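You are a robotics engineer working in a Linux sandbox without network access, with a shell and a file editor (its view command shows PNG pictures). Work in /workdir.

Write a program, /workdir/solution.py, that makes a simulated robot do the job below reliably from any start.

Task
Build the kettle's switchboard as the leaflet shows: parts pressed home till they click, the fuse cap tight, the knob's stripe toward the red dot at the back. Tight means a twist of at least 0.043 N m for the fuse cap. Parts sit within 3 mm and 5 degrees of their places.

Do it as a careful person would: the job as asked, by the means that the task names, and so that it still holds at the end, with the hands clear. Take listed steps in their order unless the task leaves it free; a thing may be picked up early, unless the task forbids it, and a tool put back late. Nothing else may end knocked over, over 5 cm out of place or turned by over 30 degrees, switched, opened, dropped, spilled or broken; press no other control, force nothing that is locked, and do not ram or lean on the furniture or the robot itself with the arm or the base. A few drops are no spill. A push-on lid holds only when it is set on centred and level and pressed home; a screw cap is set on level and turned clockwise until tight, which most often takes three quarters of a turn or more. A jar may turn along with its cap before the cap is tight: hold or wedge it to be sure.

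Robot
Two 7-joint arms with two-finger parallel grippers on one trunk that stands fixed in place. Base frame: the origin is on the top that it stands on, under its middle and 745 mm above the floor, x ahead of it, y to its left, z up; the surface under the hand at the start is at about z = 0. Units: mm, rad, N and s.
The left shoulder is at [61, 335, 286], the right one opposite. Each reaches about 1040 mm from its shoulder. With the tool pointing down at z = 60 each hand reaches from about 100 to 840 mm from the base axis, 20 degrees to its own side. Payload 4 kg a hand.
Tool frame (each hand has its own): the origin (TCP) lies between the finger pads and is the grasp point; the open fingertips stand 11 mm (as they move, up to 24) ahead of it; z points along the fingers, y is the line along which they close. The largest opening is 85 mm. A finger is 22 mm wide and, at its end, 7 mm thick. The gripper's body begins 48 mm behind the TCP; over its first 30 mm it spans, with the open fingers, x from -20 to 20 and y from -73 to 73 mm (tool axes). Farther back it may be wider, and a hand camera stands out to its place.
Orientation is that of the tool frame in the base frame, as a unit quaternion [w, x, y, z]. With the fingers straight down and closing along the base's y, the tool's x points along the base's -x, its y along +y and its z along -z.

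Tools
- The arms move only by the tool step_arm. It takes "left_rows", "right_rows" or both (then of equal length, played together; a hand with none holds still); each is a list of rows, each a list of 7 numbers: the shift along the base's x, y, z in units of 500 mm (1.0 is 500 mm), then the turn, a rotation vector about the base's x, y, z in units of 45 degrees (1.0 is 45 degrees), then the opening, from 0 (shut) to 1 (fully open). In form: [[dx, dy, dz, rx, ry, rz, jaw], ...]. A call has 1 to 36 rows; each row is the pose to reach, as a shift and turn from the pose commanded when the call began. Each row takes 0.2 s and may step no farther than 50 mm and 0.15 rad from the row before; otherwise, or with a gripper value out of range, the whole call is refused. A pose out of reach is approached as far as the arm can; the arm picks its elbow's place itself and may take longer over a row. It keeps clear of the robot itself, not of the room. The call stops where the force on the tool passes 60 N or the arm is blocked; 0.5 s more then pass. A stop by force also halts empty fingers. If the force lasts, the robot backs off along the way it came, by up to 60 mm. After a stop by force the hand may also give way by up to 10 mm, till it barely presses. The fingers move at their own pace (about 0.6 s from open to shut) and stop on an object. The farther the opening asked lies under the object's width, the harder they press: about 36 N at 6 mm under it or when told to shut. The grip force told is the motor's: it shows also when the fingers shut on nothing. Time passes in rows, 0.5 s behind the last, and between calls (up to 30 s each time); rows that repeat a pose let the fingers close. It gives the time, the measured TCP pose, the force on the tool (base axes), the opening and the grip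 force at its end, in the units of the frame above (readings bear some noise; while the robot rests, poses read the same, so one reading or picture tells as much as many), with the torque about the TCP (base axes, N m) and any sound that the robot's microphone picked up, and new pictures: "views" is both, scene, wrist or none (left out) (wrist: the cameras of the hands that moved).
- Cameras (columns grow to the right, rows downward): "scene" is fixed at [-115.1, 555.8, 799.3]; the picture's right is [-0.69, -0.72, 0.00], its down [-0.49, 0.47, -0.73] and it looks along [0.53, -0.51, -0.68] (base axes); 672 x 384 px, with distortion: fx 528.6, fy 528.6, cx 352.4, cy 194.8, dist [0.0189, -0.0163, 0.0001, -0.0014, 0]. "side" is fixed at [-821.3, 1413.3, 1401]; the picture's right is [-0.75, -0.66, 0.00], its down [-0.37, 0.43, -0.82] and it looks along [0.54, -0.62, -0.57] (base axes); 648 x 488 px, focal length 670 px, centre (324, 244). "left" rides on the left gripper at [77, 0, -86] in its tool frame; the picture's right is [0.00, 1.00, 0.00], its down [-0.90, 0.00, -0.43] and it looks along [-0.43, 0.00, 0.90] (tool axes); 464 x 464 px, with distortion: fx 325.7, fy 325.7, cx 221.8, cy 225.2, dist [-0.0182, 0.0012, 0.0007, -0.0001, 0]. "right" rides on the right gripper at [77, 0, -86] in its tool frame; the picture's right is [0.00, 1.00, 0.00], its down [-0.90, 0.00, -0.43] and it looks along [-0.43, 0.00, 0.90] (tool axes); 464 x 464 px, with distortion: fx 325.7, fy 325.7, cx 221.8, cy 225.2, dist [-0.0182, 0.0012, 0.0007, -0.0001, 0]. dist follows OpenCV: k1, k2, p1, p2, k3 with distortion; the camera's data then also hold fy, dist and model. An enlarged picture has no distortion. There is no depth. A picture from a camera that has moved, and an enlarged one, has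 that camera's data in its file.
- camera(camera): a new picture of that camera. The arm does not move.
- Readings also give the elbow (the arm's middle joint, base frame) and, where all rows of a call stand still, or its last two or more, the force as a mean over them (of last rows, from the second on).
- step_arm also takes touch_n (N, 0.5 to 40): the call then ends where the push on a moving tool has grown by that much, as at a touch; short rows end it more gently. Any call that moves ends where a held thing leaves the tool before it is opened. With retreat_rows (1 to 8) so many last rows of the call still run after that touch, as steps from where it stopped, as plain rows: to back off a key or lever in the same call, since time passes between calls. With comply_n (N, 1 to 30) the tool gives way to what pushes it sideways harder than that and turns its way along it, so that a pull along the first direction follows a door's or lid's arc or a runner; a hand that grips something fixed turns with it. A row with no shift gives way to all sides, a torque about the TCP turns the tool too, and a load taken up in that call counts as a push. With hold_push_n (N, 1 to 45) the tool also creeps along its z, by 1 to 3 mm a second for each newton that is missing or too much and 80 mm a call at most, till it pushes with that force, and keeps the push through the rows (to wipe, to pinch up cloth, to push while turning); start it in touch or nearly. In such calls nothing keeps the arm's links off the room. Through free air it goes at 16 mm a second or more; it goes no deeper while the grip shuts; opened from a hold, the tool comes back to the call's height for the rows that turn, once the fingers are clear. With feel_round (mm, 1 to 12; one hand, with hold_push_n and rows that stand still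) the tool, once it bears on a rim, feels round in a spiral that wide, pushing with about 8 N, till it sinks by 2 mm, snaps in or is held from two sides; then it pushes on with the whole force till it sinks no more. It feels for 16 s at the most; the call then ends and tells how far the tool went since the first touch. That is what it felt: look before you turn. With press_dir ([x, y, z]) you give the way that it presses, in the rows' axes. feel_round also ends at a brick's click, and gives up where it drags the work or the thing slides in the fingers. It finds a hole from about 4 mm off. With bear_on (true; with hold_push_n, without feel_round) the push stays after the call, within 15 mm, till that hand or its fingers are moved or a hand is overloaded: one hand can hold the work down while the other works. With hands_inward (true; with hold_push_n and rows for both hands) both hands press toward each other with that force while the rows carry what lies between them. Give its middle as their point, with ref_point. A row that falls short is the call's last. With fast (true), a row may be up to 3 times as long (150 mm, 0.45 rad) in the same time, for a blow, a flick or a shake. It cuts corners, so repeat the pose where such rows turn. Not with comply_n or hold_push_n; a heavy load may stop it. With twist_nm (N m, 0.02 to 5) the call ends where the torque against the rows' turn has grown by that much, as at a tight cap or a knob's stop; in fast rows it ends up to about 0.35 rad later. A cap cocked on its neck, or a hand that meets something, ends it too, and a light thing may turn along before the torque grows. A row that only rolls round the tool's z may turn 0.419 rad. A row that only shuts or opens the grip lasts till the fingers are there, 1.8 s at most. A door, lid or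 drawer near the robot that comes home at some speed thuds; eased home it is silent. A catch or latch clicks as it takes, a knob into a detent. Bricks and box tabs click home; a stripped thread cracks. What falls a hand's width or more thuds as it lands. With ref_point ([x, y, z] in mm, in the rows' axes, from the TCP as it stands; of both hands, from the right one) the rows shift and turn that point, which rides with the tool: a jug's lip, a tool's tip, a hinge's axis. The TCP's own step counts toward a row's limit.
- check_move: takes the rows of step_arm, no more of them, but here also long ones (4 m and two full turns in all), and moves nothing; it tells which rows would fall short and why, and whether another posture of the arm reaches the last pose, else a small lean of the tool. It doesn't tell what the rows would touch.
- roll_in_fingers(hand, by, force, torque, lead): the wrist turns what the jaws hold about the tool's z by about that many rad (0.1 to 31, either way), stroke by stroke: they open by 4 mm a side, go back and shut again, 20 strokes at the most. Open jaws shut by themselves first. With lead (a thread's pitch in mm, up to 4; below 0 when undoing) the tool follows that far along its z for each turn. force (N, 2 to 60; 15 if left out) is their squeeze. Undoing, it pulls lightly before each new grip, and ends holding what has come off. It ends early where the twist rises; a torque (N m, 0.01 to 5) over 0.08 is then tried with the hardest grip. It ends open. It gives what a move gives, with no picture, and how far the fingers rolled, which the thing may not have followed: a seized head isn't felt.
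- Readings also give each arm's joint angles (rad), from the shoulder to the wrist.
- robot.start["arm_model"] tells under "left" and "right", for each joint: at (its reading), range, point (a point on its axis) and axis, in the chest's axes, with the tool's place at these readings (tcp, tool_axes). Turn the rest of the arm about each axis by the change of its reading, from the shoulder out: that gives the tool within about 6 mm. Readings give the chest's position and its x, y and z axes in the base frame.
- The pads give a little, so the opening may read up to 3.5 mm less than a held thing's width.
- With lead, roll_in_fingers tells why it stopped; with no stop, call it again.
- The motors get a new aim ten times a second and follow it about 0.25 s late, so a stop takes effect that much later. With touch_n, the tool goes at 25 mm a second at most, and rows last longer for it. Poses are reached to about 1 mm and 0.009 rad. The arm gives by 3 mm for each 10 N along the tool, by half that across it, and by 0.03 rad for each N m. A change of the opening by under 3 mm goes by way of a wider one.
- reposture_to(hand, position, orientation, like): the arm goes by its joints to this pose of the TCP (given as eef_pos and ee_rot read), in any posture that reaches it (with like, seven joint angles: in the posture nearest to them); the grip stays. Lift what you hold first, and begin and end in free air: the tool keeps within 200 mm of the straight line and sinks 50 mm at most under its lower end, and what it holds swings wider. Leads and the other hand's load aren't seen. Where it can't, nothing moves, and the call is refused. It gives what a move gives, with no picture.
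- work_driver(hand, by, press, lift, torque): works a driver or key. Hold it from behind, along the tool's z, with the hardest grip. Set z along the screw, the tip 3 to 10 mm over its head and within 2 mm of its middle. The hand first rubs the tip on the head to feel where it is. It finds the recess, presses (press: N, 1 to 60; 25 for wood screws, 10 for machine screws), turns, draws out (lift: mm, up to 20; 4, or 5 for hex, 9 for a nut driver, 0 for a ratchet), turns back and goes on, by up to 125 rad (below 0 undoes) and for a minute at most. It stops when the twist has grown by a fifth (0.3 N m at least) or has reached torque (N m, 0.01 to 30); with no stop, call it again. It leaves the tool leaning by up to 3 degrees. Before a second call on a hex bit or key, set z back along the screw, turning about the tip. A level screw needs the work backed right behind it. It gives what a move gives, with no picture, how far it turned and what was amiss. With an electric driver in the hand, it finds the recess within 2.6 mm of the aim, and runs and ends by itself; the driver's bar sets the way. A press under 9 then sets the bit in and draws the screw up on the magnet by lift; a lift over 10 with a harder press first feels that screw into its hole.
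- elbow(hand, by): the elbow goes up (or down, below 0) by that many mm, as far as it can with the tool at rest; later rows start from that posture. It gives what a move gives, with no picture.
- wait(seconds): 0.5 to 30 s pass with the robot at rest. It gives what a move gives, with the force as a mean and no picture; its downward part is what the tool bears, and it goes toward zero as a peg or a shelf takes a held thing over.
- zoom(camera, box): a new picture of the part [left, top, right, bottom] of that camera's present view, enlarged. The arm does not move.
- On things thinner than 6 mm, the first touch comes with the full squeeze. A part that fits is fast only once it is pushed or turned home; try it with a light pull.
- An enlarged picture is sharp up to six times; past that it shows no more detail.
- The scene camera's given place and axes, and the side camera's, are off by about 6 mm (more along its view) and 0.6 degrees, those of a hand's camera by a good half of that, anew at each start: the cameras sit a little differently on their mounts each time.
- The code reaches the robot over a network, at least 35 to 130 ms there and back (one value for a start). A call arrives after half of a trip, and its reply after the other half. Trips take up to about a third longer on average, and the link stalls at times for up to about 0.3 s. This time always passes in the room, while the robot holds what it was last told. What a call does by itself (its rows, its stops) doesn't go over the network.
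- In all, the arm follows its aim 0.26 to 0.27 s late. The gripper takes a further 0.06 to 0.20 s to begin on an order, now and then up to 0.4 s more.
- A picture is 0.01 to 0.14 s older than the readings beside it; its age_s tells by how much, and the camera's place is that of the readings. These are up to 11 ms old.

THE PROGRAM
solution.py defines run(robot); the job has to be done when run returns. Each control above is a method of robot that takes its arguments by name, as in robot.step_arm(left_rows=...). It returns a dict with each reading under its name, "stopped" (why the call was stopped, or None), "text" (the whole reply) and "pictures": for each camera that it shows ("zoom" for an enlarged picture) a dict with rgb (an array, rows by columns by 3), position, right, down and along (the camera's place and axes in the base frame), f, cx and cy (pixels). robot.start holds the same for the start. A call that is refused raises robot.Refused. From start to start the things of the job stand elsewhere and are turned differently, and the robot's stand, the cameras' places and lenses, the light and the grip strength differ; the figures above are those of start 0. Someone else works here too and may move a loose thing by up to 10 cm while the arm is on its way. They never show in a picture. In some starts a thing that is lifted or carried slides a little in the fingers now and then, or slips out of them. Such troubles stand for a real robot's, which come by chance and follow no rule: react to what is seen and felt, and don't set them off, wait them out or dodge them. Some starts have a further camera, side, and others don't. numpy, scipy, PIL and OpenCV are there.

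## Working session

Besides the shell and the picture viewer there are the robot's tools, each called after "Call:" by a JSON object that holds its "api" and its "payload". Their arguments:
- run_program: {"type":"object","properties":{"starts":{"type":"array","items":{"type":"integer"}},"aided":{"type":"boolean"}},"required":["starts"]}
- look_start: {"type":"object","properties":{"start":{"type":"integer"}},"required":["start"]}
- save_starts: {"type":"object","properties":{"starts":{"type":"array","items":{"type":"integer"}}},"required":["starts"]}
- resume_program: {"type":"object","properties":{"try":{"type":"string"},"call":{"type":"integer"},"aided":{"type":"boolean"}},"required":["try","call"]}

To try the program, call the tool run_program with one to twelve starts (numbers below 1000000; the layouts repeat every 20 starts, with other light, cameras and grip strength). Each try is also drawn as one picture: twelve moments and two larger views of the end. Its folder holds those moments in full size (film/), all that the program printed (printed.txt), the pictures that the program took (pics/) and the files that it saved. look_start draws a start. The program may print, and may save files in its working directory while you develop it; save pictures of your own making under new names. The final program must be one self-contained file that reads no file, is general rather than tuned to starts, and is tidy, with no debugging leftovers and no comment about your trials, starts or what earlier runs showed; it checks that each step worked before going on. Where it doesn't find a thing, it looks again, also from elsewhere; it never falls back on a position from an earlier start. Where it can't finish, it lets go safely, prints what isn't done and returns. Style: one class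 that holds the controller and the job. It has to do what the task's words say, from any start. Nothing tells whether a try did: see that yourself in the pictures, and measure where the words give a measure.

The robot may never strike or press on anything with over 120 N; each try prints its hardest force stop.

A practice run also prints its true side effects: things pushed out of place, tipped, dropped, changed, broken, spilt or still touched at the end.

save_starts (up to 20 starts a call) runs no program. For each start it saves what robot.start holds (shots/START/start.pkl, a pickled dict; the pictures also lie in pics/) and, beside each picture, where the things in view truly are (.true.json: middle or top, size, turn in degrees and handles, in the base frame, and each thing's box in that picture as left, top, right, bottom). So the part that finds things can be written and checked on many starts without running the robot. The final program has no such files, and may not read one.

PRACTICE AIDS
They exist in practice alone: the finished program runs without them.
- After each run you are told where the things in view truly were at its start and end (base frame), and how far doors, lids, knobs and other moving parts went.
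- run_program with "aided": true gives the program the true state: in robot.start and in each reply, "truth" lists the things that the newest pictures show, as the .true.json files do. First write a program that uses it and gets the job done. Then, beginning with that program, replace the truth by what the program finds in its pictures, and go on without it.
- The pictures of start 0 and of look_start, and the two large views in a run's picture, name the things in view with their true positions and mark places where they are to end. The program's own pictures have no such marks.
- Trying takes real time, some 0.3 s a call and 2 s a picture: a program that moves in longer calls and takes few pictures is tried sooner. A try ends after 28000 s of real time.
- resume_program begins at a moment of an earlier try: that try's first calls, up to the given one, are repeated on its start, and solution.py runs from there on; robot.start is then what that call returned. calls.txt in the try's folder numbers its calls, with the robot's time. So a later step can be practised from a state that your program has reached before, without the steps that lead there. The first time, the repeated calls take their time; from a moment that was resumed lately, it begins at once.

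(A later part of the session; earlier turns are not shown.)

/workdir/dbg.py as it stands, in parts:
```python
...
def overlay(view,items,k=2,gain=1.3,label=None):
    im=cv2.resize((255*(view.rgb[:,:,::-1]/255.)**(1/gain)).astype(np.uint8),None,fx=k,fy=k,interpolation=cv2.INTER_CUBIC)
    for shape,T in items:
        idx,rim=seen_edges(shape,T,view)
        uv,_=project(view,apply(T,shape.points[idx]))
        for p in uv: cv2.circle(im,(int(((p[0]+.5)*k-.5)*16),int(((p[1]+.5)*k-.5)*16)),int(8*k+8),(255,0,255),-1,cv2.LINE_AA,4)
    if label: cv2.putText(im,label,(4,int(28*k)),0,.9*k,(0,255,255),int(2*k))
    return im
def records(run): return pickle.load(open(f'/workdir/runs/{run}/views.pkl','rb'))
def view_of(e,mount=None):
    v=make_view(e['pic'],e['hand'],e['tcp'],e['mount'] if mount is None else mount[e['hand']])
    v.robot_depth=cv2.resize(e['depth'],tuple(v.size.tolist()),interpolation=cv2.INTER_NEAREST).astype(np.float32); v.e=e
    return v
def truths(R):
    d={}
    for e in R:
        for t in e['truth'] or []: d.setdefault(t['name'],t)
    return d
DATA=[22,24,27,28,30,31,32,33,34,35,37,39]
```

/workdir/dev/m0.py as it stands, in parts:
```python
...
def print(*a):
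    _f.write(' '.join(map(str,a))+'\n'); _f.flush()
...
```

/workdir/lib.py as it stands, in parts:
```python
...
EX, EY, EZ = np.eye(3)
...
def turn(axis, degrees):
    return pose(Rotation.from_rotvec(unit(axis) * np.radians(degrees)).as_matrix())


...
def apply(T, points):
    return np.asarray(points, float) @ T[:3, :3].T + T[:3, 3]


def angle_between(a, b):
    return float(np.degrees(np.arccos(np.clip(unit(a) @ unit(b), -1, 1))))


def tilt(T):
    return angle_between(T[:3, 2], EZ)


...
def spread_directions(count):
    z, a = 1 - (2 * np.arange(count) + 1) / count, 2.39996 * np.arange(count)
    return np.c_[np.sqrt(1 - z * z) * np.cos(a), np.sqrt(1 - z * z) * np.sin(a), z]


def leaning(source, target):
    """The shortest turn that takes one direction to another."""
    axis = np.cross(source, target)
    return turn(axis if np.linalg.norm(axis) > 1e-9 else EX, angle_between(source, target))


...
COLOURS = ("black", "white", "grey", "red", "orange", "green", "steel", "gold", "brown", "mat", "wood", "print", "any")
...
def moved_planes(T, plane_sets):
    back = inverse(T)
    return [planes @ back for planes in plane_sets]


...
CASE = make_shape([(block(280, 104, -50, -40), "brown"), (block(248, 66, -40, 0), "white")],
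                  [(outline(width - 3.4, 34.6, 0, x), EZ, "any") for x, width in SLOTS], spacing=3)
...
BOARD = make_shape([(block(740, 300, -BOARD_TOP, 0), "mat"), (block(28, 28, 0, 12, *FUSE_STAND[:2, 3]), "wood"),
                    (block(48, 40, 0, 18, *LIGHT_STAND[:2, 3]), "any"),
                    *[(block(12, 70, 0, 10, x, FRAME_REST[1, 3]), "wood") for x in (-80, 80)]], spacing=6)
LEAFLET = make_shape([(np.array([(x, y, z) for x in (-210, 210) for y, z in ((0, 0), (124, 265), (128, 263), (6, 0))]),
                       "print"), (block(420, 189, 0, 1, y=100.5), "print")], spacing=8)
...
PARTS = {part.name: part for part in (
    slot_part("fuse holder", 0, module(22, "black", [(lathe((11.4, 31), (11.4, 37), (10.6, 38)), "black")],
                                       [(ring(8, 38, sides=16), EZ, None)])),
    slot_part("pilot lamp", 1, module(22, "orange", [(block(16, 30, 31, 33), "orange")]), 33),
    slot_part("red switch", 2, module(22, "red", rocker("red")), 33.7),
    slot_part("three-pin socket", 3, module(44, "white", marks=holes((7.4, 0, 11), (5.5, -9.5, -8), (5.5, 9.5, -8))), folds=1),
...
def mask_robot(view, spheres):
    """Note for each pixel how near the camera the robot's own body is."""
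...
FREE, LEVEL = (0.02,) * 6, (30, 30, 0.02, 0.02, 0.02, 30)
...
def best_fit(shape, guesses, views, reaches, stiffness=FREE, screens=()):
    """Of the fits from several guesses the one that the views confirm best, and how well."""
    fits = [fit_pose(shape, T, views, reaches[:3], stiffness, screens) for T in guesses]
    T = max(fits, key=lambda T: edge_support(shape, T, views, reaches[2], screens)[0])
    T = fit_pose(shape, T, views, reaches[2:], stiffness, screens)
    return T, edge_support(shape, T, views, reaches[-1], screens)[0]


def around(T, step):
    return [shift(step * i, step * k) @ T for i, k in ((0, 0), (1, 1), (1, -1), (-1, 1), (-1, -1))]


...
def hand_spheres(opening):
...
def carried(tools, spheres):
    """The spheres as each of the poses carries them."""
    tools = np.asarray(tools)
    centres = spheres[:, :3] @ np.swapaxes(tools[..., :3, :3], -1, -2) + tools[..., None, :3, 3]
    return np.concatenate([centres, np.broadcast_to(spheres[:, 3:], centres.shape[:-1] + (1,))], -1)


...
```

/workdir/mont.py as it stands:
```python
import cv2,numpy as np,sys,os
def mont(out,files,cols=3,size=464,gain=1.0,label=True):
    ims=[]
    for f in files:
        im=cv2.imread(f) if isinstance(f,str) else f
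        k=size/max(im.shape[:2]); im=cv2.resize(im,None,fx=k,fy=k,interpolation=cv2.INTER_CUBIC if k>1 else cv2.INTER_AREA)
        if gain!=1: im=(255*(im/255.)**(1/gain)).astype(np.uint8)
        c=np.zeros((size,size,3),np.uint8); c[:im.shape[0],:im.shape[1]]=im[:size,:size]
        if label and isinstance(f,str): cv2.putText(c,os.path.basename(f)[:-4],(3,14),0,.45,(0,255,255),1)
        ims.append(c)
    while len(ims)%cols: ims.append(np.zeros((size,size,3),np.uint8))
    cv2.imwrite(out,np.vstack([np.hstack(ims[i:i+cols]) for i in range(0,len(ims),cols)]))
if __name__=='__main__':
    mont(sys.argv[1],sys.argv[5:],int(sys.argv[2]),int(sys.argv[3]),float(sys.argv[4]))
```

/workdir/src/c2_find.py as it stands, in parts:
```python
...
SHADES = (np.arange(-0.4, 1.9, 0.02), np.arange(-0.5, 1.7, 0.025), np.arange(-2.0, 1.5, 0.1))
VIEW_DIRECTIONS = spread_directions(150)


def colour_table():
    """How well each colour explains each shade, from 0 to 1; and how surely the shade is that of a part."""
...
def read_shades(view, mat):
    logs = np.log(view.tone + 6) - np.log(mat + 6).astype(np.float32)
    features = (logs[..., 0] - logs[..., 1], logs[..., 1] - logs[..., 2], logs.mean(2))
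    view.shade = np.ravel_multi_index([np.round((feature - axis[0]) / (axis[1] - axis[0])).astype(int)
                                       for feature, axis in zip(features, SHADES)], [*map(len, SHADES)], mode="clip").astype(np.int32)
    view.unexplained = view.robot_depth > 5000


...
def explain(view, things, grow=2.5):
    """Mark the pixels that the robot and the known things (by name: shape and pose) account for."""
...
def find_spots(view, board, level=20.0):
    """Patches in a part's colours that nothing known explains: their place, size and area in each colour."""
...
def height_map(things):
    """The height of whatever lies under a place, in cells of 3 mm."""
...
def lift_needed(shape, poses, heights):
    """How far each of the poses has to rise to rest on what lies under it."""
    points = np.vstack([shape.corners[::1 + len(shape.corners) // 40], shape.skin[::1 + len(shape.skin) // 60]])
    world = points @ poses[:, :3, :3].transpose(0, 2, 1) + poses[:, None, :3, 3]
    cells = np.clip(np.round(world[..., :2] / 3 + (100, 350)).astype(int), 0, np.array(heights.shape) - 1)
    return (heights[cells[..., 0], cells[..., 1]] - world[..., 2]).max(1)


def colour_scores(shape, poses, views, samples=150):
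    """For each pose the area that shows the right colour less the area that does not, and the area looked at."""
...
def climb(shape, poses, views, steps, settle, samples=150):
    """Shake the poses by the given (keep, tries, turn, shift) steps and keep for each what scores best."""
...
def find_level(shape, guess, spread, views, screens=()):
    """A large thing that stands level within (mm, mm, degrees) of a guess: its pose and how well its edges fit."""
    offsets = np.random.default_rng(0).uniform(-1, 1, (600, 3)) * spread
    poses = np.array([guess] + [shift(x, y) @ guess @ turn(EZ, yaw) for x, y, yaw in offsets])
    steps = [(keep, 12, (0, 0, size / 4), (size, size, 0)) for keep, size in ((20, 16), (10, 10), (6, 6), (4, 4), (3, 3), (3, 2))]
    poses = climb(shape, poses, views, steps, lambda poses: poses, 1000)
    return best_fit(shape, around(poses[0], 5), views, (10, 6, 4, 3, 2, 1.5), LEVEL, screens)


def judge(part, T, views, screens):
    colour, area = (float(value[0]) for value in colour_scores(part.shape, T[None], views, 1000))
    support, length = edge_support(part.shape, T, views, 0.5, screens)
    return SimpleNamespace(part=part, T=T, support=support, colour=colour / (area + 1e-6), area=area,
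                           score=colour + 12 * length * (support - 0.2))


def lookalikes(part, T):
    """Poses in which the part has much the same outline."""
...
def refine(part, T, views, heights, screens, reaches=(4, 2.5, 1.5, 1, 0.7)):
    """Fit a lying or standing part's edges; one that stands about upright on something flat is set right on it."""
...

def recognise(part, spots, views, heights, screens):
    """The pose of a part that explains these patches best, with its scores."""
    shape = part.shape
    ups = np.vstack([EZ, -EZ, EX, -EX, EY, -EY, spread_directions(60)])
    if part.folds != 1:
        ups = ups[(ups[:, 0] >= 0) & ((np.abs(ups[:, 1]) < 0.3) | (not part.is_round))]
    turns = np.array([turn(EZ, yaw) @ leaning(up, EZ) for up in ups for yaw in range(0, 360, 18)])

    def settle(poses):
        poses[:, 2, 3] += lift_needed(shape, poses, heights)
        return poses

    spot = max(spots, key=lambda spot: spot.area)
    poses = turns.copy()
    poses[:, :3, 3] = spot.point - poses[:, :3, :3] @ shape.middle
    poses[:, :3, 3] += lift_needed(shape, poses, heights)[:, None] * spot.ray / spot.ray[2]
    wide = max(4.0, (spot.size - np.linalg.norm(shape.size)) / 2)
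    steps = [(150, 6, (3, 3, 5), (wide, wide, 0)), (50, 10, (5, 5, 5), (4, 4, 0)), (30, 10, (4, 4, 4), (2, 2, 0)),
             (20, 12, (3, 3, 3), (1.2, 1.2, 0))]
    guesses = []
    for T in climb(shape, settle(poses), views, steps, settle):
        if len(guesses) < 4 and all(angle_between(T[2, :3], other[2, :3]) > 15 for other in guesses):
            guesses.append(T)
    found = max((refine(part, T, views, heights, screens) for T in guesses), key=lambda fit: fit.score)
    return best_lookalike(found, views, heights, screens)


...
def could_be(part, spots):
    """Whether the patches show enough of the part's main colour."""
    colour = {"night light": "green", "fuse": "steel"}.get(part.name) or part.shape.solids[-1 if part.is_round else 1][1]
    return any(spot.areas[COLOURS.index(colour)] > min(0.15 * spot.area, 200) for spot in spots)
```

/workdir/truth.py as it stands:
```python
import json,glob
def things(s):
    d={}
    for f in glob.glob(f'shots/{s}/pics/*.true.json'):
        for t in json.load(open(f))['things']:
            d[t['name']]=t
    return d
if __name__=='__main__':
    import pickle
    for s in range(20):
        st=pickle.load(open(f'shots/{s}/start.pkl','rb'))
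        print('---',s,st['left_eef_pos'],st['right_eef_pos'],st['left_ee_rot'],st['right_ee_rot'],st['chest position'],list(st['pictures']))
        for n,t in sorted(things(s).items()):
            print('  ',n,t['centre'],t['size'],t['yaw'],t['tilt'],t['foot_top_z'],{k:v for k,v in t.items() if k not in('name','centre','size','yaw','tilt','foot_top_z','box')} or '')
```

```bash
cd /workdir; python3 - <<'E'
p='src/c2_find.py'; s=open(p).read()
s=s.replace("return best_fit(shape, around(poses[0], 5), views, (10, 6, 4, 3, 2, 1.5), LEVEL, screens)","return best_fit(shape, [*poses[1:], *around(poses[0], 6)], views, (12, 7, 4, 3, 2, 1.5), LEVEL, screens)")
open(p,'w').write(s)
E
python3 /tmp/big.py; cat > /tmp/rec.py <<'E'
import sys; sys.path.insert(0,'/workdir')
from dbg import *
cal=pickle.load(open('/tmp/cal.pkl','rb')); big=pickle.load(open('/tmp/big.pkl','rb')); ims=[]
starts=[int(a) for a in sys.argv[1:]] or DATA
for s in starts:
    R=records(f'018_start{s}'); t=truths(R); V=[view_of(e,cal[s][0]) for e in R if e['size']==90]
    mat,B,C,L,F=big[s]; C=cal[s][1]
    things={'board':(BOARD,B),'case':(CASE,C),'leaflet':(LEAFLET,L),'cover frame':(PARTS["cover frame"].shape,F)}
    heights=height_map(things); screens=[p for n,(sh,T) in things.items() if n!='board' for p in moved_planes(T,sh.planes)]
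    if s==starts[0]: print(list(t))
    for v in V: read_shades(v,mat[v.hand]); explain(v,things)
    for n,tr in t.items():
        if n not in PARTS or n in('cover frame','fuse'): continue
        P=np.array(tr['centre'],float); own=[v for v in V if np.linalg.norm(v.e['point']-P)<14]
        spots=[]
        for v in own:
            sp=[x for x in find_spots(v,B) if np.linalg.norm((x.point-P)[:2])<30]
            if sp: spots.append(max(sp,key=lambda x:x.area))
        spots=sorted(spots,key=lambda x:-x.area)[:3]
        if not spots: print(s,n,'NO SPOTS',len(own)); continue
        views=[x.view for x in spots]; t0=time.time()
        cands=[m for m in PARTS if m not in('cover frame','fuse') and could_be(PARTS[m],spots)]
        fits={m:recognise(PARTS[m],spots,views,heights,screens) for m in cands}
        order=sorted(fits,key=lambda m:-fits[m].score)
        if n not in fits: print(s,n,'NOT CANDIDATE'); continue
        f=fits[n]; d=apply(f.T,PARTS[n].shape.middle)-P
        yaw=(np.degrees(np.arctan2(f.T[1,0],f.T[0,0]))-tr['yaw']+180)%360-180
        print(s,f'{n:17s}',len(views),'OK ' if order[0]==n else 'BAD',f'{time.time()-t0:.1f}s d={d.round(1)} tilt {tilt(f.T):.0f}/{tr["tilt"]} dyaw {yaw:.0f} sup {f.support:.2f} col {f.colour:.2f}',' '.join(f'{m[:7]}:{fits[m].score:.0f}' for m in order[:3]),flush=True)
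        ims.append(overlay(views[0],[(PARTS[n].shape,f.T)],1,1.3,f'{s} {n}'))
mont('/tmp/m.png',ims,5,330)
E
python3 /tmp/rec.py 22 30
```

```text
22 7.3 board [-0.9, -0.4, -0.2] 0.55 case [0.2, 0.2, 0.2] 0.83 leaf [1.3, -0.4, 0.1] 0.72 frame [-0.5, -0.2, -0.0] 0.73
24 5.5 board [-1.6, -0.1, -0.1] 0.52 case [0.4, 0.7, 0.1] 0.84 leaf [2.9, -0.6, 0.4] 0.83 frame [0.4, 0.2, 0.1] 0.7
27 4.8 board [3.1, 0.5, 0.3] 0.49 case [0.3, 0.3, 0.1] 0.82 leaf [2.3, 0.0, -0.2] 0.78 frame [0.8, 0.3, 0.2] 0.73
28 6.7 board [-0.4, -0.7, -0.2] 0.54 case [0.3, 0.0, 0.1] 0.82 leaf [2.9, -1.6, 0.3] 0.71 frame [0.7, -0.1, 0.1] 0.73
30 7.0 board [-1.3, 0.7, -0.2] 0.46 case [0.3, 0.6, -0.1] 0.69 leaf [1.3, 1.6, -0.4] 0.67 frame [0.5, 0.6, -0.1] 0.7
31 6.3 board [-1.3, -0.4, -0.2] 0.44 case [0.0, -0.1, -0.1] 0.71 leaf [1.3, -0.7, 0.0] 0.78 frame [0.6, -0.0, -0.0] 0.68
32 6.4 board [-1.0, 0.0, -0.2] 0.47 case [0.3, -0.0, -0.0] 0.83 leaf [3.2, -0.3, -0.2] 0.78 frame [0.7, 0.1, -0.0] 0.72
33 7.3 board [2.3, -0.8, -0.6] 0.48 case [0.3, -0.2, -0.1] 0.7 leaf [1.9, -1.6, 0.5] 0.75 frame [0.7, 0.1, -0.1] 0.7
34 7.6 board [-2.1, -0.2, -0.3] 0.48 case [-0.1, 0.3, 0.0] 0.84 leaf [1.7, -0.3, 0.1] 0.82 frame [0.3, 0.2, 0.1] 0.78
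35 5.9 board [2.9, 0.5, 0.3] 0.58 case [0.1, 0.1, 0.1] 0.81 leaf [1.9, -0.2, -0.1] 0.8 frame [0.3, -0.2, -0.0] 0.75
37 6.8 board [-1.2, -0.3, -0.3] 0.57 case [0.1, 0.2, 0.1] 0.75 leaf [1.6, -1.1, -0.1] 0.69 frame [0.4, -0.1, 0.1] 0.68
39 5.1 board [-0.6, 0.1, -0.2] 0.44 case [0.3, 0.1, -0.1] 0.7 leaf [1.3, 0.1, -0.0] 0.7 frame [0.5, 0.4, -0.1] 0.72
['fuse', 'fuse holder', 'pilot lamp', 'red switch', 'three-pin socket', 'white switch', 'two-pin socket', 'timer unit', 'cover frame', 'fuse cap', 'timer knob', 'night light', 'leaflet', 'switchboard case', 'green work board']
22 fuse holder       3 OK  5.2s d=[ 0.3 -0.2 -1.5] tilt 6/0 dyaw -1 sup 0.55 col 0.75 fuse ho:7133 timer k:2159 fuse ca:1701
22 pilot lamp        2 OK  6.5s d=[-0.5 -0.2  0.8] tilt 1/0 dyaw -180 sup 0.67 col 0.63 pilot l:5110 fuse ca:-472 timer k:-563
22 red switch        3 OK  8.6s d=[-0.8 -0.3  0.5] tilt 1/0 dyaw -0 sup 0.61 col 0.84 red swi:9533 timer k:273 fuse ca:139
22 three-pin socket  2 OK  10.0s d=[ 0.8 -0.2 -2.6] tilt 0/0 dyaw 0 sup 0.85 col 0.81 three-p:9809 timer u:8417 two-pin:5764
22 white switch      3 OK  13.4s d=[-0.4 -0.3 -1.8] tilt 4/0 dyaw -0 sup 0.51 col 0.77 white s:6920 three-p:588 two-pin:269
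22 two-pin socket    2 OK  7.9s d=[-0.1 -1.  -0.5] tilt 0/0 dyaw -180 sup 0.68 col 0.79 two-pin:7048 timer u:2182 three-p:1917
22 timer unit        3 OK  11.7s d=[-1.  -0.7  0.9] tilt 27/26 dyaw 0 sup 0.76 col 0.84 timer u:14510 three-p:11335 two-pin:8490
22 fuse cap          2 OK  8.0s d=[-0.4 -0.3 -1.6] tilt 89/89 dyaw 16 sup 0.81 col 0.85 fuse ca:2425 timer k:1810 white s:1433
22 timer knob        3 OK  10.6s d=[-0.7 -0.2 -0.8] tilt 2/0 dyaw -1 sup 0.80 col 0.91 timer k:4681 fuse ca:2400 fuse ho:-244
22 night light       2 OK  5.3s d=[-0.8 -0.3  0.4] tilt 1/0 dyaw 180 sup 0.81 col 0.86 night l:6747 white s:171 three-p:-1085
30 fuse holder       2 OK  7.8s d=[-0.2  0.5 -1.7] tilt 156/155 dyaw 180 sup 0.84 col 0.74 fuse ho:3366 white s:2955 three-p:1580
30 pilot lamp        2 OK  6.7s d=[-0.3  0.3 -0.5] tilt 0/0 dyaw 180 sup 0.69 col 0.86 pilot l:5893 timer k:306 fuse ca:76
30 red switch        2 OK  1.3s d=[-0.2  0.  -0.3] tilt 0/0 dyaw 180 sup 0.65 col 0.90 red swi:5518
30 three-pin socket  2 BAD 6.6s d=[-1.5  2.6  2.2] tilt 16/0 dyaw -11 sup 0.38 col 0.68 timer u:6346 three-p:3869 white s:2016
30 white switch      3 OK  9.7s d=[-0.2  0.1 -0.6] tilt 1/0 dyaw 0 sup 0.65 col 0.84 white s:9260 three-p:2134 timer u:920
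30 two-pin socket    2 OK  7.3s d=[-0.2  0.3  0. ] tilt 17/17 dyaw 179 sup 0.77 col 0.84 two-pin:8133 timer u:2019 three-p:1986
30 timer unit        2 OK  9.1s d=[-0.4 -0.2 -0.1] tilt 14/13 dyaw -0 sup 0.79 col 0.82 timer u:9263 three-p:6918 two-pin:4500
30 fuse cap          3 OK  10.1s d=[-0.1  0.5 -1.8] tilt 3/0 dyaw 34 sup 0.70 col 0.85 fuse ca:2868 timer k:1892 fuse ho:-674
30 timer knob        3 OK  9.9s d=[-0.3  0.1 -1. ] tilt 2/0 dyaw 1 sup 0.74 col 0.81 timer k:4452 fuse ca:1933 fuse ho:-380
30 night light       1 OK  0.7s d=[ 0.5 -0.2 -1.9] tilt 134/135 dyaw 0 sup 0.82 col 0.79 night l:2852
```

```bash
cd /workdir; python3 -m cProfile -s tottime /tmp/rec.py 27 2>&1 | head -40 | cut -c1-170
```

```text
['fuse', 'fuse holder', 'pilot lamp', 'red switch', 'three-pin socket', 'white switch', 'two-pin socket', 'timer unit', 'cover frame', 'fuse cap', 'timer knob', 'night li
27 fuse holder       2 OK  6.0s d=[ 0.2 -0.7  0.3] tilt 2/0 dyaw 1 sup 0.68 col 0.79 fuse ho:4813 timer k:1433 two-pin:1401
27 pilot lamp        3 OK  6.1s d=[ 0.5 -0.1 -0.5] tilt 1/0 dyaw 0 sup 0.71 col 0.78 pilot l:9706 fuse ca:-1039 timer k:-1497
27 red switch        2 OK  1.8s d=[ 0.1 -0.3 -0.9] tilt 2/0 dyaw -180 sup 0.70 col 0.88 red swi:6133
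27 three-pin socket  3 BAD 10.2s d=[-3.4 -0.9  2.2] tilt 15/0 dyaw -5 sup 0.28 col 0.63 timer u:9657 three-p:5142 white s:2192
27 white switch      3 OK  13.4s d=[-0.1 -0.8 -0. ] tilt 0/0 dyaw -180 sup 0.55 col 0.80 white s:8139 three-p:885 timer u:413
27 two-pin socket    2 OK  8.0s d=[ 0.2  0.2 -0.5] tilt 0/0 dyaw -180 sup 0.75 col 0.68 two-pin:7534 three-p:4047 timer u:3681
27 timer unit        3 OK  11.9s d=[ 0.4 -0.1  0.1] tilt 0/0 dyaw 0 sup 0.87 col 0.90 timer u:15101 three-p:11407 two-pin:5962
27 fuse cap          3 OK  13.7s d=[-0.4 -0.3 -1.9] tilt 3/0 dyaw 18 sup 0.66 col 0.54 fuse ca:2257 timer k:1092 fuse ho:-1665
27 timer knob        3 OK  13.8s d=[ 0.5 -0.1 -1.4] tilt 2/0 dyaw 0 sup 0.77 col 0.63 timer k:3999 fuse ca:1588 fuse ho:-379
27 night light       2 OK  9.5s d=[ 0.3 -0.1 -1.7] tilt 1/0 dyaw 180 sup 0.76 col 0.77 night l:5726 white s:143 timer u:-1038
         10609012 function calls (10591130 primitive calls) in 99.897 seconds

   Ordered by: internal time

   ncalls  tottime  percall  cumtime  percall filename:lineno(function)
      886   16.528    0.019   25.721    0.029 lib.py:597(colour_scores)
   407608   14.964    0.000   14.964    0.000 {method 'reduce' of 'numpy.ufunc' objects}
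    13516   10.089    0.001   15.108    0.001 lib.py:172(hidden)
     5566    8.720    0.002   26.506    0.005 lib.py:362(match_edges)
     5566    4.098    0.001    4.098    0.001 {remap}
   266833    2.842    0.000    6.561    0.000 _linalg.py:2623(norm)
    95431    2.682    0.000    6.178    0.000 lib.py:33(turn)
    51615    2.161    0.000    6.688    0.000 numeric.py:1556(cross)
    63674    1.905    0.000    1.916    0.000 _methods.py:98(_clip)
     8493    1.769    0.000    1.769    0.000 {method 'nonzero' of 'numpy.ndarray' objects}
   311484    1.631    0.000    2.426    0.000 numeric.py:1420(normalize_axis_tuple)
   200665    1.628    0.000    4.913    0.000 lib.py:16(unit)
      369    1.601    0.004   39.398    0.107 lib.py:394(fit_pose)
      383    1.574    0.004    2.128    0.006 lib.py:589(lift_needed)
     6008    1.319    0.000    5.942    0.001 lib.py:347(facing_edges)
    17189    1.218    0.000    7.320    0.000 _methods.py:117(_mean)
   154983    1.126    0.000    4.072    0.000 numeric.py:1482(moveaxis)
     8572    1.043    0.000    2.444    0.000 lib.py:315(in_picture)
    17689    0.891    0.000    0.902    0.000 lib.py:298(project)
   125608    0.848    0.000    0.848    0.000 {method 'astype' of 'numpy.ndarray' objects}
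   111918    0.815    0.000    1.086    0.000 _twodim_base_impl.py:176(eye)
    48537    0.797    0.000    4.040    0.000 lib.py:54(angle_between)
    10211    0.667    0.000    0.828    0.000 _index_tricks_impl.py:344(__getitem__)
     6008    0.665    0.000    9.538    0.002 lib.py:340(in_sight)
```

```bash
cd /workdir; python3 - <<'E'
p='src/c2_find.py'; s=open(p).read()
a=s.index('def recognise('); 
s=s[:a]+'''def rough_poses(part, spots, heights):
    """Poses in which the part's colours cover the patches well, no two leaning alike, and the best score."""
    shape, views = part.shape, [spot.view for spot in spots[:2]]
    ups = ORIENTATIONS[:, 2, :3]
    poses = ORIENTATIONS[(part.folds == 1) | ((ups[:, 0] > -0.01) & ((np.abs(ups[:, 1]) < 0.3) | (not part.is_round)))].copy()

    def settle(poses):
        poses[:, 2, 3] += lift_needed(shape, poses, heights)
        return poses

    poses[:, :3, 3] = spots[0].point - poses[:, :3, :3] @ shape.middle
    poses[:, :3, 3] += lift_needed(shape, poses, heights)[:, None] * spots[0].ray / spots[0].ray[2]
    wide = max(4.0, (spots[0].size - np.linalg.norm(shape.size)) / 2)
    steps = [(100, 6, 4, wide), (40, 10, 5, 4), (24, 10, 4, 2), (16, 12, 3, 1.2)]
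    free = climb(shape, settle(poses), views, [(keep, tries, (a, a, a), (d, d, 0)) for keep, tries, a, d in steps], settle, 100)
    standing = climb(shape, poses[:20], views, [(keep // 4, 2 * tries, (0, 0, a), (d, d, 0)) for keep, tries, a, d in steps], settle, 100)
    guesses = []
    for T in free:
        if len(guesses) < 3 and all(angle_between(T[2, :3], other[2, :3]) > 15 for other in guesses):
            guesses.append(T)
    guesses = np.array([*guesses, standing[0]])
    scores = colour_scores(shape, guesses, views)[0]
    return guesses[scores > 0.7 * scores.max()], scores.max()


def best_of(fits):
    return max(fits, key=lambda fit: fit.score)


def best_lookalike(found, views, heights, screens):
    part = found.part
    poses = sorted(lookalikes(part, found.T)[1:], key=lambda T: -judge(part, T, views, screens).score)[:2]
    return best_of([found, *(refine(part, T, views, heights, screens, (3, 2, 1.2, 0.7)) for T in poses)])


def recognise(names, spots, heights, screens):
    """For each of the named parts that these patches could be, its best fit."""
    views = [spot.view for spot in spots]
    rough = {name: rough_poses(PARTS[name], spots, heights) for name in names if could_be(PARTS[name], spots)}
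    enough = max([0.2 * spots[0].area, *(0.6 * score for _, score in rough.values())])
    fits = {name: best_of(refine(PARTS[name], T, views, heights, screens) for T in guesses)
            for name, (guesses, score) in rough.items() if score > enough}
    leader = fits and best_of(fits.values())
    for name, fit in fits.items():
        if fit is not leader and np.allclose(fit.part.shape.size[:2], leader.part.shape.size[:2], atol=7):
            fit = best_of([fit, refine(fit.part, leader.T, views, heights, screens)])
        fits[name] = best_lookalike(fit, views, heights, screens)
    return fits


def could_be(part, spots):
    """Whether the patches show enough of the part's main colour."""
    colour = {"night light": "green", "fuse": "steel"}.get(part.name) or part.shape.solids[-1 if part.is_round else 1][1]
    return any(spot.areas[COLOURS.index(colour)] > min(0.15 * spot.area, 200) for spot in spots)
'''
s=s.replace('''VIEW_DIRECTIONS = spread_directions(150)
''','''VIEW_DIRECTIONS = spread_directions(150)
ORIENTATIONS = np.array([turn(EZ, yaw) @ leaning(up, EZ) for up in (EZ, -EZ, EX, -EX, EY, -EY, *spread_directions(60))
                         for yaw in range(0, 360, 18)])
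''')
open(p,'w').write(s)
p='/tmp/rec.py'; s=open(p).read()
a=s.index("        cands="); b=s.index("        order=")
s=s[:a]+"        fits=recognise([m for m in PARTS if m not in('cover frame','fuse')],spots,heights,screens)\n"+s[b:]
s=s.replace("        print(s,f'{n:17s}'","        bad=order[0]!=n or np.abs(d).max()>2.5 or abs(tilt(f.T)-tr['tilt'])>5 or f.support<.5 or f.colour<.55 or (len(order)>1 and fits[order[1]].score>.88*f.score) or (tr['tilt']<40 and PARTS[n].folds and abs((yaw+180/PARTS[n].folds)%(360/PARTS[n].folds)-180/PARTS[n].folds)>4)\n        if not bad: continue\n        print(s,f'{n:17s}'")
s=s.replace("    if s==starts[0]: print(list(t))\n","    t00=time.time()\n").replace("mont('/tmp/m.png'","    print(s,'time',round(time.time()-t00))\nmont('/tmp/m%d.png'%starts[0]")
open(p,'w').write(s)
E
export OMP_NUM_THREADS=1 OPENBLAS_NUM_THREADS=1; (python3 /tmp/rec.py 22 24 27 28 30 31 > /tmp/r1.txt 2>&1 & python3 /tmp/rec.py 32 33 34 35 37 39 > /tmp/r2.txt 2>&1; wait); cat /tmp/r1.txt /tmp/r2.txt
```

```text
22 three-pin socket  2 OK  5.2s d=[ 0.8 -0.2 -2.6] tilt 0/0 dyaw 0 sup 0.85 col 0.81 three-p:9811 timer u:8419 white s:3289
22 white switch      3 OK  3.5s d=[-1.4 -0.3 -2.7] tilt 1/0 dyaw 0 sup 0.62 col 0.79 white s:7914
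22 time 45
24 pilot lamp        3 OK  5.2s d=[0.3 0.4 2.2] tilt 0/0 dyaw 1 sup 0.46 col 0.58 pilot l:5655
24 red switch        3 OK  2.3s d=[-0.4  0.8  1.4] tilt 5/0 dyaw 1 sup 0.45 col 0.75 red swi:6376
24 time 41
27 white switch      3 OK  7.1s d=[-8.  -3.1  0.5] tilt 5/0 dyaw 157 sup 0.12 col 0.49 white s:840 three-p:597 timer u:188
27 time 33
28 pilot lamp        1 OK  0.7s d=[ 0.5 -1.5 -4.8] tilt 1/0 dyaw 0 sup 0.77 col 0.90 pilot l:2935
28 time 38
30 fuse holder       2 OK  4.4s d=[-0.6  0.4 -2.9] tilt 164/155 dyaw -1 sup 0.78 col 0.75 fuse ho:3054 white s:2420 fuse ca:895
30 night light       1 OK  0.4s d=[-0.3  0.9 -1.8] tilt 141/135 dyaw 0 sup 0.62 col 0.66 night l:2156
30 time 32
31 fuse holder       3 OK  3.1s d=[ 0.2  1.6 -0. ] tilt 0/0 dyaw -179 sup 0.46 col 0.67 fuse ho:5254
31 white switch      2 OK  1.9s d=[-0.9 -0.1 -2.6] tilt 83/84 dyaw -5 sup 0.69 col 0.73 white s:5296
31 two-pin socket    1 OK  0.9s d=[-0.6 -0.2 -5.4] tilt 2/0 dyaw 0 sup 0.88 col 0.87 two-pin:3984
31 fuse cap          2 OK  2.0s d=[-1.  -0.4 -4.1] tilt 1/0 dyaw -18 sup 0.78 col 0.84 fuse ca:1807 timer k:1111
31 time 30
32 night light       2 OK  1.7s d=[-0.5 -0.6 -2.8] tilt 135/135 dyaw -0 sup 0.73 col 0.79 night l:5853
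32 time 37
33 pilot lamp        3 OK  3.8s d=[-3.2  7.8  4.4] tilt 71/0 dyaw -154 sup 0.16 col 0.19 pilot l:255
33 fuse cap          1 OK  1.4s d=[ 0.7 -0.9  5.6] tilt 166/0 dyaw -107 sup 0.57 col 0.88 fuse ca:826 timer k:759
33 time 42
34 red switch        2 OK  2.0s d=[-0.3 -0.9  0.3] tilt 5/0 dyaw -180 sup 0.55 col 0.87 red swi:5253
34 fuse cap          2 OK  2.4s d=[-0.7 -0.  -3.6] tilt 2/0 dyaw -176 sup 0.73 col 0.83 fuse ca:1815 timer k:1160
34 time 29
35 fuse holder       3 OK  4.3s d=[ 2.3 -3.2  7.7] tilt 151/90 dyaw 173 sup 0.19 col 0.72 fuse ho:2809 two-pin:2529 white s:1531
35 fuse cap          3 OK  2.9s d=[ 0.  -0.  -2.7] tilt 2/0 dyaw 5 sup 0.72 col 0.74 fuse ca:2736 timer k:1637
35 time 34
37 fuse holder       2 OK  4.1s d=[ 7.6  2.4 -1.1] tilt 159/0 dyaw 1 sup 0.31 col 0.53 fuse ho:2079 timer k:1425 fuse ca:1053
37 time 43
39 fuse holder       3 OK  6.7s d=[-0.7 -3.6  7. ] tilt 178/84 dyaw -156 sup 0.20 col 0.68 fuse ho:2746 white s:1361 two-pin:1066
39 time 35
```

```bash
cd /workdir; python3 - <<'E'
import cv2,numpy as np
a=cv2.imread('/tmp/m22.png'); b=cv2.imread('/tmp/m32.png'); cv2.imwrite('/tmp/m.png',np.vstack([a,b]))
E
```

```text
(no output)
```

View /tmp/m.png

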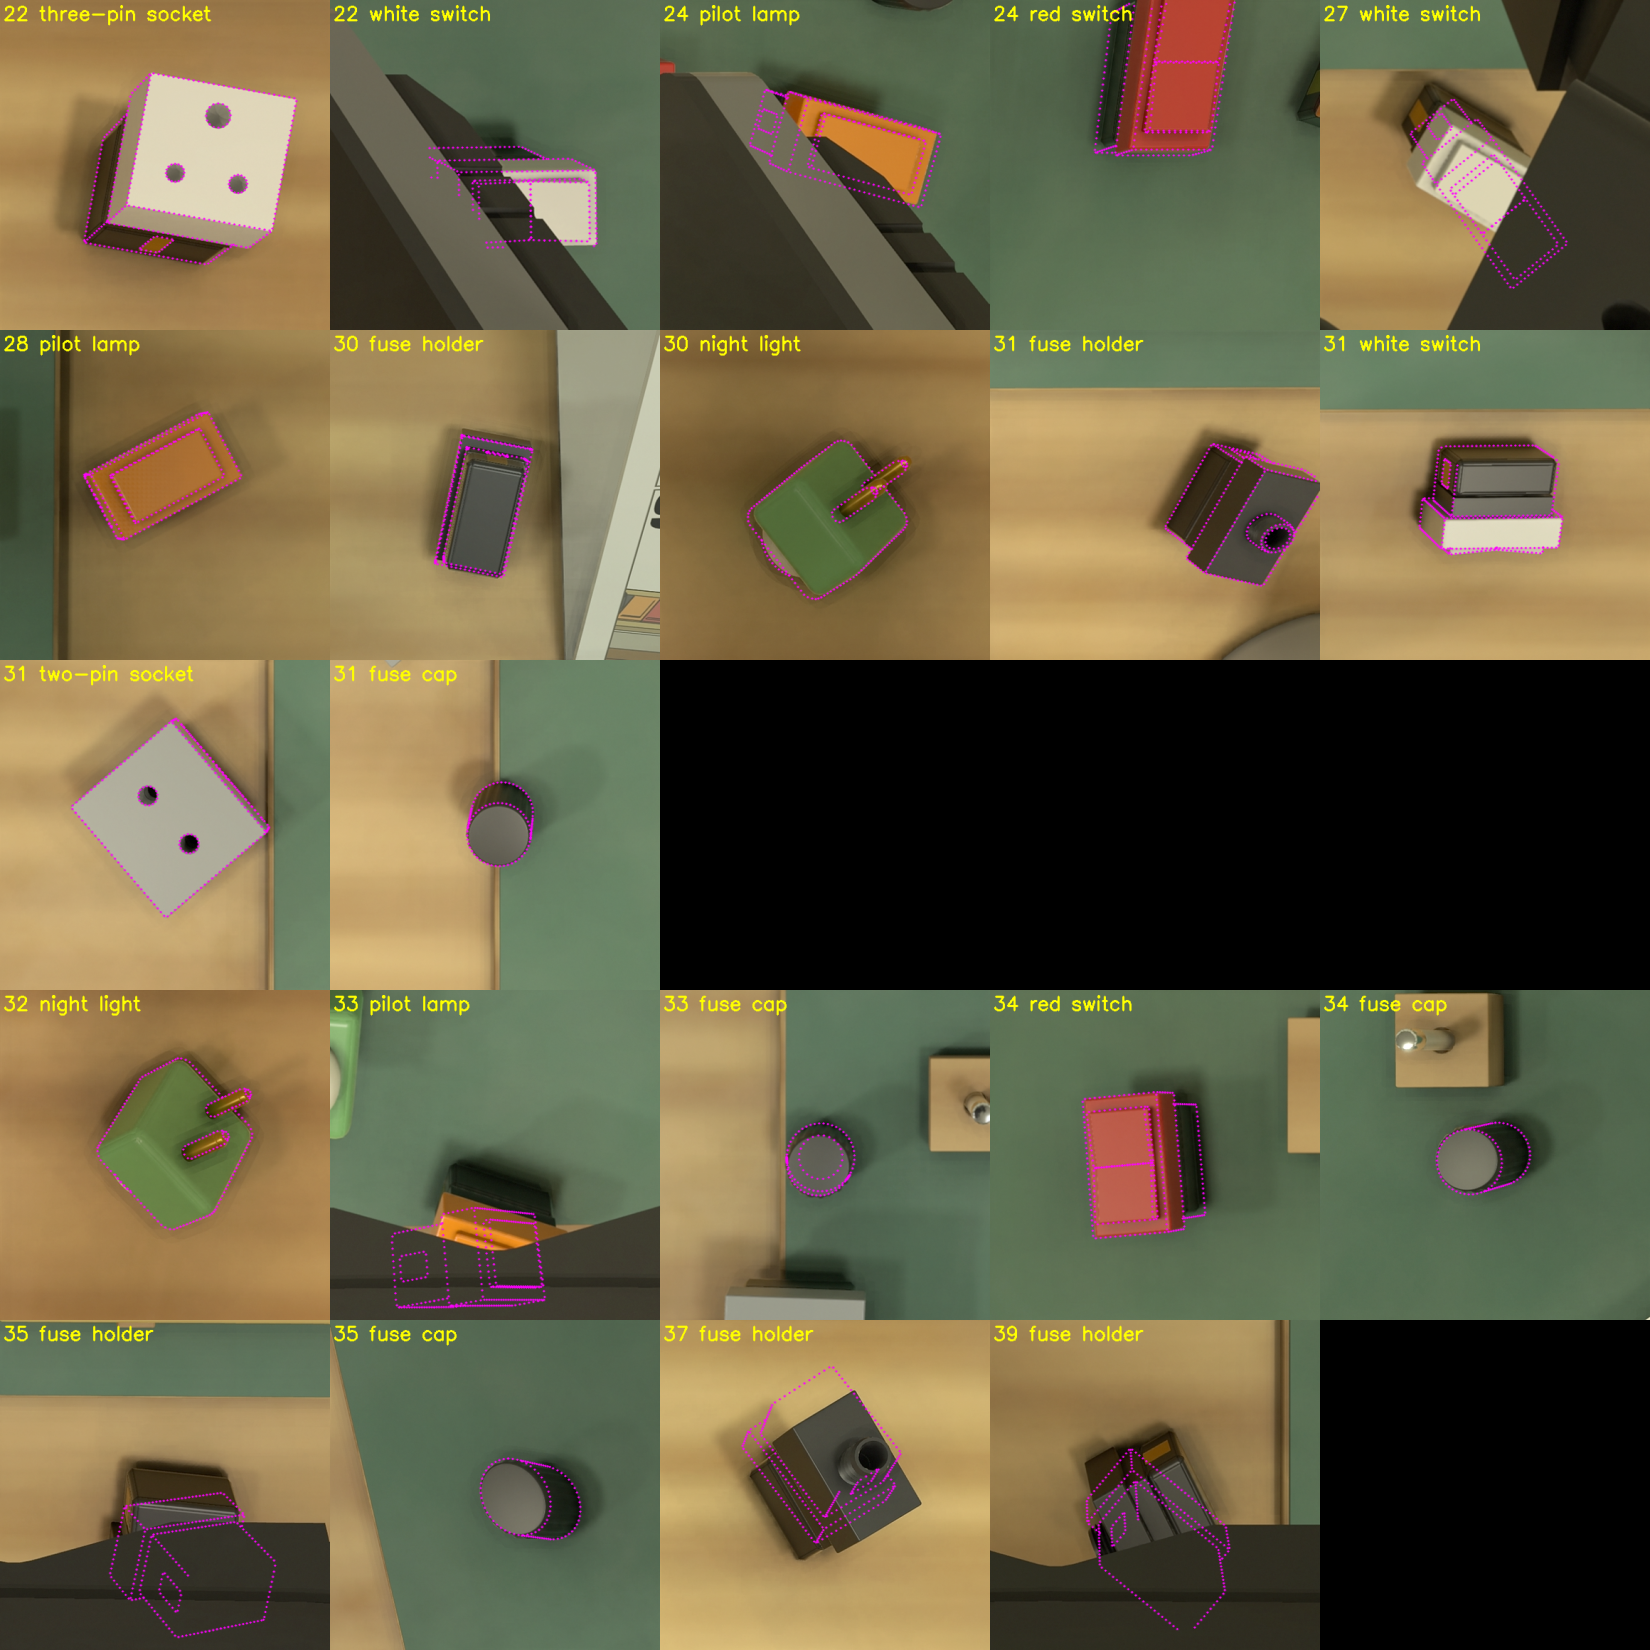

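```bash
cd /workdir; python3 - <<'E'
from truth import things
for s in range(20):
    t=things(s); b=t['green work board']['centre']
    print(s,[(n[:6],[round(t[n]['centre'][0]-b[0]),round(t[n]['centre'][1]-b[1])],t[n]['tilt'],t[n]['foot_top_z']) for n in('night light','fuse','fuse cap','cover frame') if n in t])
E
cat > /tmp/mk.py <<'E'
import sys; sys.path.insert(0,'/workdir')
from dbg import *
cal=pickle.load(open('/tmp/cal.pkl','rb')); ims=[]
for s in (24,27,33,35):
    R=records(f'018_start{s}'); W=[view_of(e,cal[s][0]) for e in R if e['point'] is None]
    for v in W[:2]:
        v.robot_depth[:]=1e4; f=hand_spheres(85); mask_robot(v,carried(v.tool,f[f[:,2]>-95]))
        im=overlay(v,[],1,1.8); c,_=cv2.findContours((v.robot_depth<5000).astype(np.uint8),cv2.RETR_LIST,cv2.CHAIN_APPROX_NONE); cv2.drawContours(im,c,-1,(255,0,255),1); ims.append(im)
mont('/tmp/m.png',ims,4,464)
E
python3 /tmp/mk.py
```

```text
0 [('night ', [136, -352], 0, [9.0, 59.0]), ('fuse', [95, 310], 0, [9.0, 44.0]), ('fuse c', [78, 338], 0, [9.0, 30.0]), ('cover ', [-85, 0], 0, [19.0, 28.0])]
1 [('night ', [43, -293], 0, [9.0, 59.0]), ('fuse', [95, 310], 0, [9.0, 44.0]), ('fuse c', [-5, 255], 0, [9.0, 30.0]), ('cover ', [-85, 0], 0, [19.0, 28.0])]
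2 [('night ', [-7, -339], 0, [9.0, 59.0]), ('fuse', [95, 310], 0, [9.0, 44.0]), ('fuse c', [37, 395], 89, [-4.0, 24.0]), ('cover ', [-85, 0], 0, [19.0, 28.0])]
3 [('night ', [-147, -319], 0, [9.0, 59.0]), ('fuse', [95, 310], 0, [9.0, 44.0]), ('fuse c', [-3, 244], 0, [9.0, 30.0]), ('cover ', [-85, 0], 0, [19.0, 28.0])]
4 [('night ', [92, -217], 0, [9.0, 59.0]), ('fuse', [95, 310], 0, [9.0, 44.0]), ('fuse c', [41, 284], 0, [9.0, 30.0]), ('cover ', [-85, 0], 0, [19.0, 28.0])]
5 [('night ', [119, -407], 0, [0.0, 50.0]), ('fuse', [95, 310], 0, [9.0, 44.0]), ('fuse c', [-33, 323], 0, [9.0, 30.0]), ('cover ', [-85, 0], 0, [19.0, 28.0])]
6 [('night ', [-3, -362], 0, [9.0, 59.0]), ('fuse', [95, 310], 0, [9.0, 44.0]), ('fuse c', [-61, 252], 0, [9.0, 30.0]), ('cover ', [-85, 0], 0, [19.0, 28.0])]
7 [('night ', [61, -405], 0, [0.0, 50.0]), ('fuse', [95, 310], 0, [9.0, 44.0]), ('fuse c', [-79, 264], 0, [9.0, 30.0]), ('cover ', [-85, 0], 0, [19.0, 28.0])]
8 [('night ', [-206, -250], 135, [-8.0, 54.0]), ('fuse', [95, 310], 0, [9.0, 44.0]), ('fuse c', [-48, 394], 0, [0.0, 21.0]), ('cover ', [-85, 0], 0, [19.0, 28.0])]
9 [('night ', [136, -191], 0, [9.0, 59.0]), ('fuse', [95, 310], 0, [9.0, 44.0]), ('fuse c', [48, 269], 0, [9.0, 30.0]), ('cover ', [-85, 0], 0, [19.0, 28.0])]
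10 [('night ', [176, -445], 135, [-8.0, 54.0]), ('fuse', [95, 310], 0, [9.0, 44.0]), ('fuse c', [19, 336], 0, [9.0, 30.0]), ('cover ', [-85, 0], 0, [19.0, 28.0])]
11 [('night ', [126, -208], 0, [9.0, 59.0]), ('fuse', [95, 310], 0, [9.0, 44.0]), ('fuse c', [12, 367], 0, [9.0, 30.0]), ('cover ', [-85, 0], 0, [19.0, 28.0])]
12 [('night ', [-17, -440], 135, [-8.0, 54.0]), ('fuse', [95, 310], 0, [9.0, 44.0]), ('fuse c', [31, 420], 0, [0.0, 21.0]), ('cover ', [-85, 0], 0, [19.0, 28.0])]
13 [('night ', [-78, -154], 0, [9.0, 59.0]), ('fuse', [95, 310], 0, [9.0, 44.0]), ('fuse c', [78, 357], 0, [9.0, 30.0]), ('cover ', [-85, 0], 0, [19.0, 28.0])]
14 [('night ', [-99, -207], 0, [9.0, 59.0]), ('fuse', [95, 310], 0, [9.0, 44.0]), ('fuse c', [60, 299], 0, [9.0, 30.0]), ('cover ', [-85, 0], 0, [19.0, 28.0])]
15 [('night ', [135, -218], 0, [9.0, 59.0]), ('fuse', [95, 310], 0, [9.0, 44.0]), ('fuse c', [-27, 316], 0, [9.0, 30.0]), ('cover ', [-85, 0], 0, [19.0, 28.0])]
16 [('night ', [14, -301], 0, [9.0, 59.0]), ('fuse', [95, 310], 0, [9.0, 44.0]), ('fuse c', [16, 391], 0, [0.0, 21.0]), ('cover ', [-85, 0], 0, [19.0, 28.0])]
17 [('night ', [107, -209], 0, [9.0, 59.0]), ('fuse', [95, 310], 0, [9.0, 44.0]), ('fuse c', [74, 231], 0, [9.0, 30.0]), ('cover ', [-85, 0], 0, [19.0, 28.0])]
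18 [('night ', [157, -359], 0, [0.0, 50.0]), ('fuse', [95, 310], 0, [9.0, 44.0]), ('fuse c', [43, 319], 0, [9.0, 30.0]), ('cover ', [-85, 0], 0, [19.0, 28.0])]
19 [('night ', [-94, -381], 0, [0.0, 50.0]), ('fuse', [95, 310], 0, [9.0, 44.0]), ('fuse c', [75, 367], 0, [9.0, 30.0]), ('cover ', [-85, 0], 0, [19.0, 28.0])]
```

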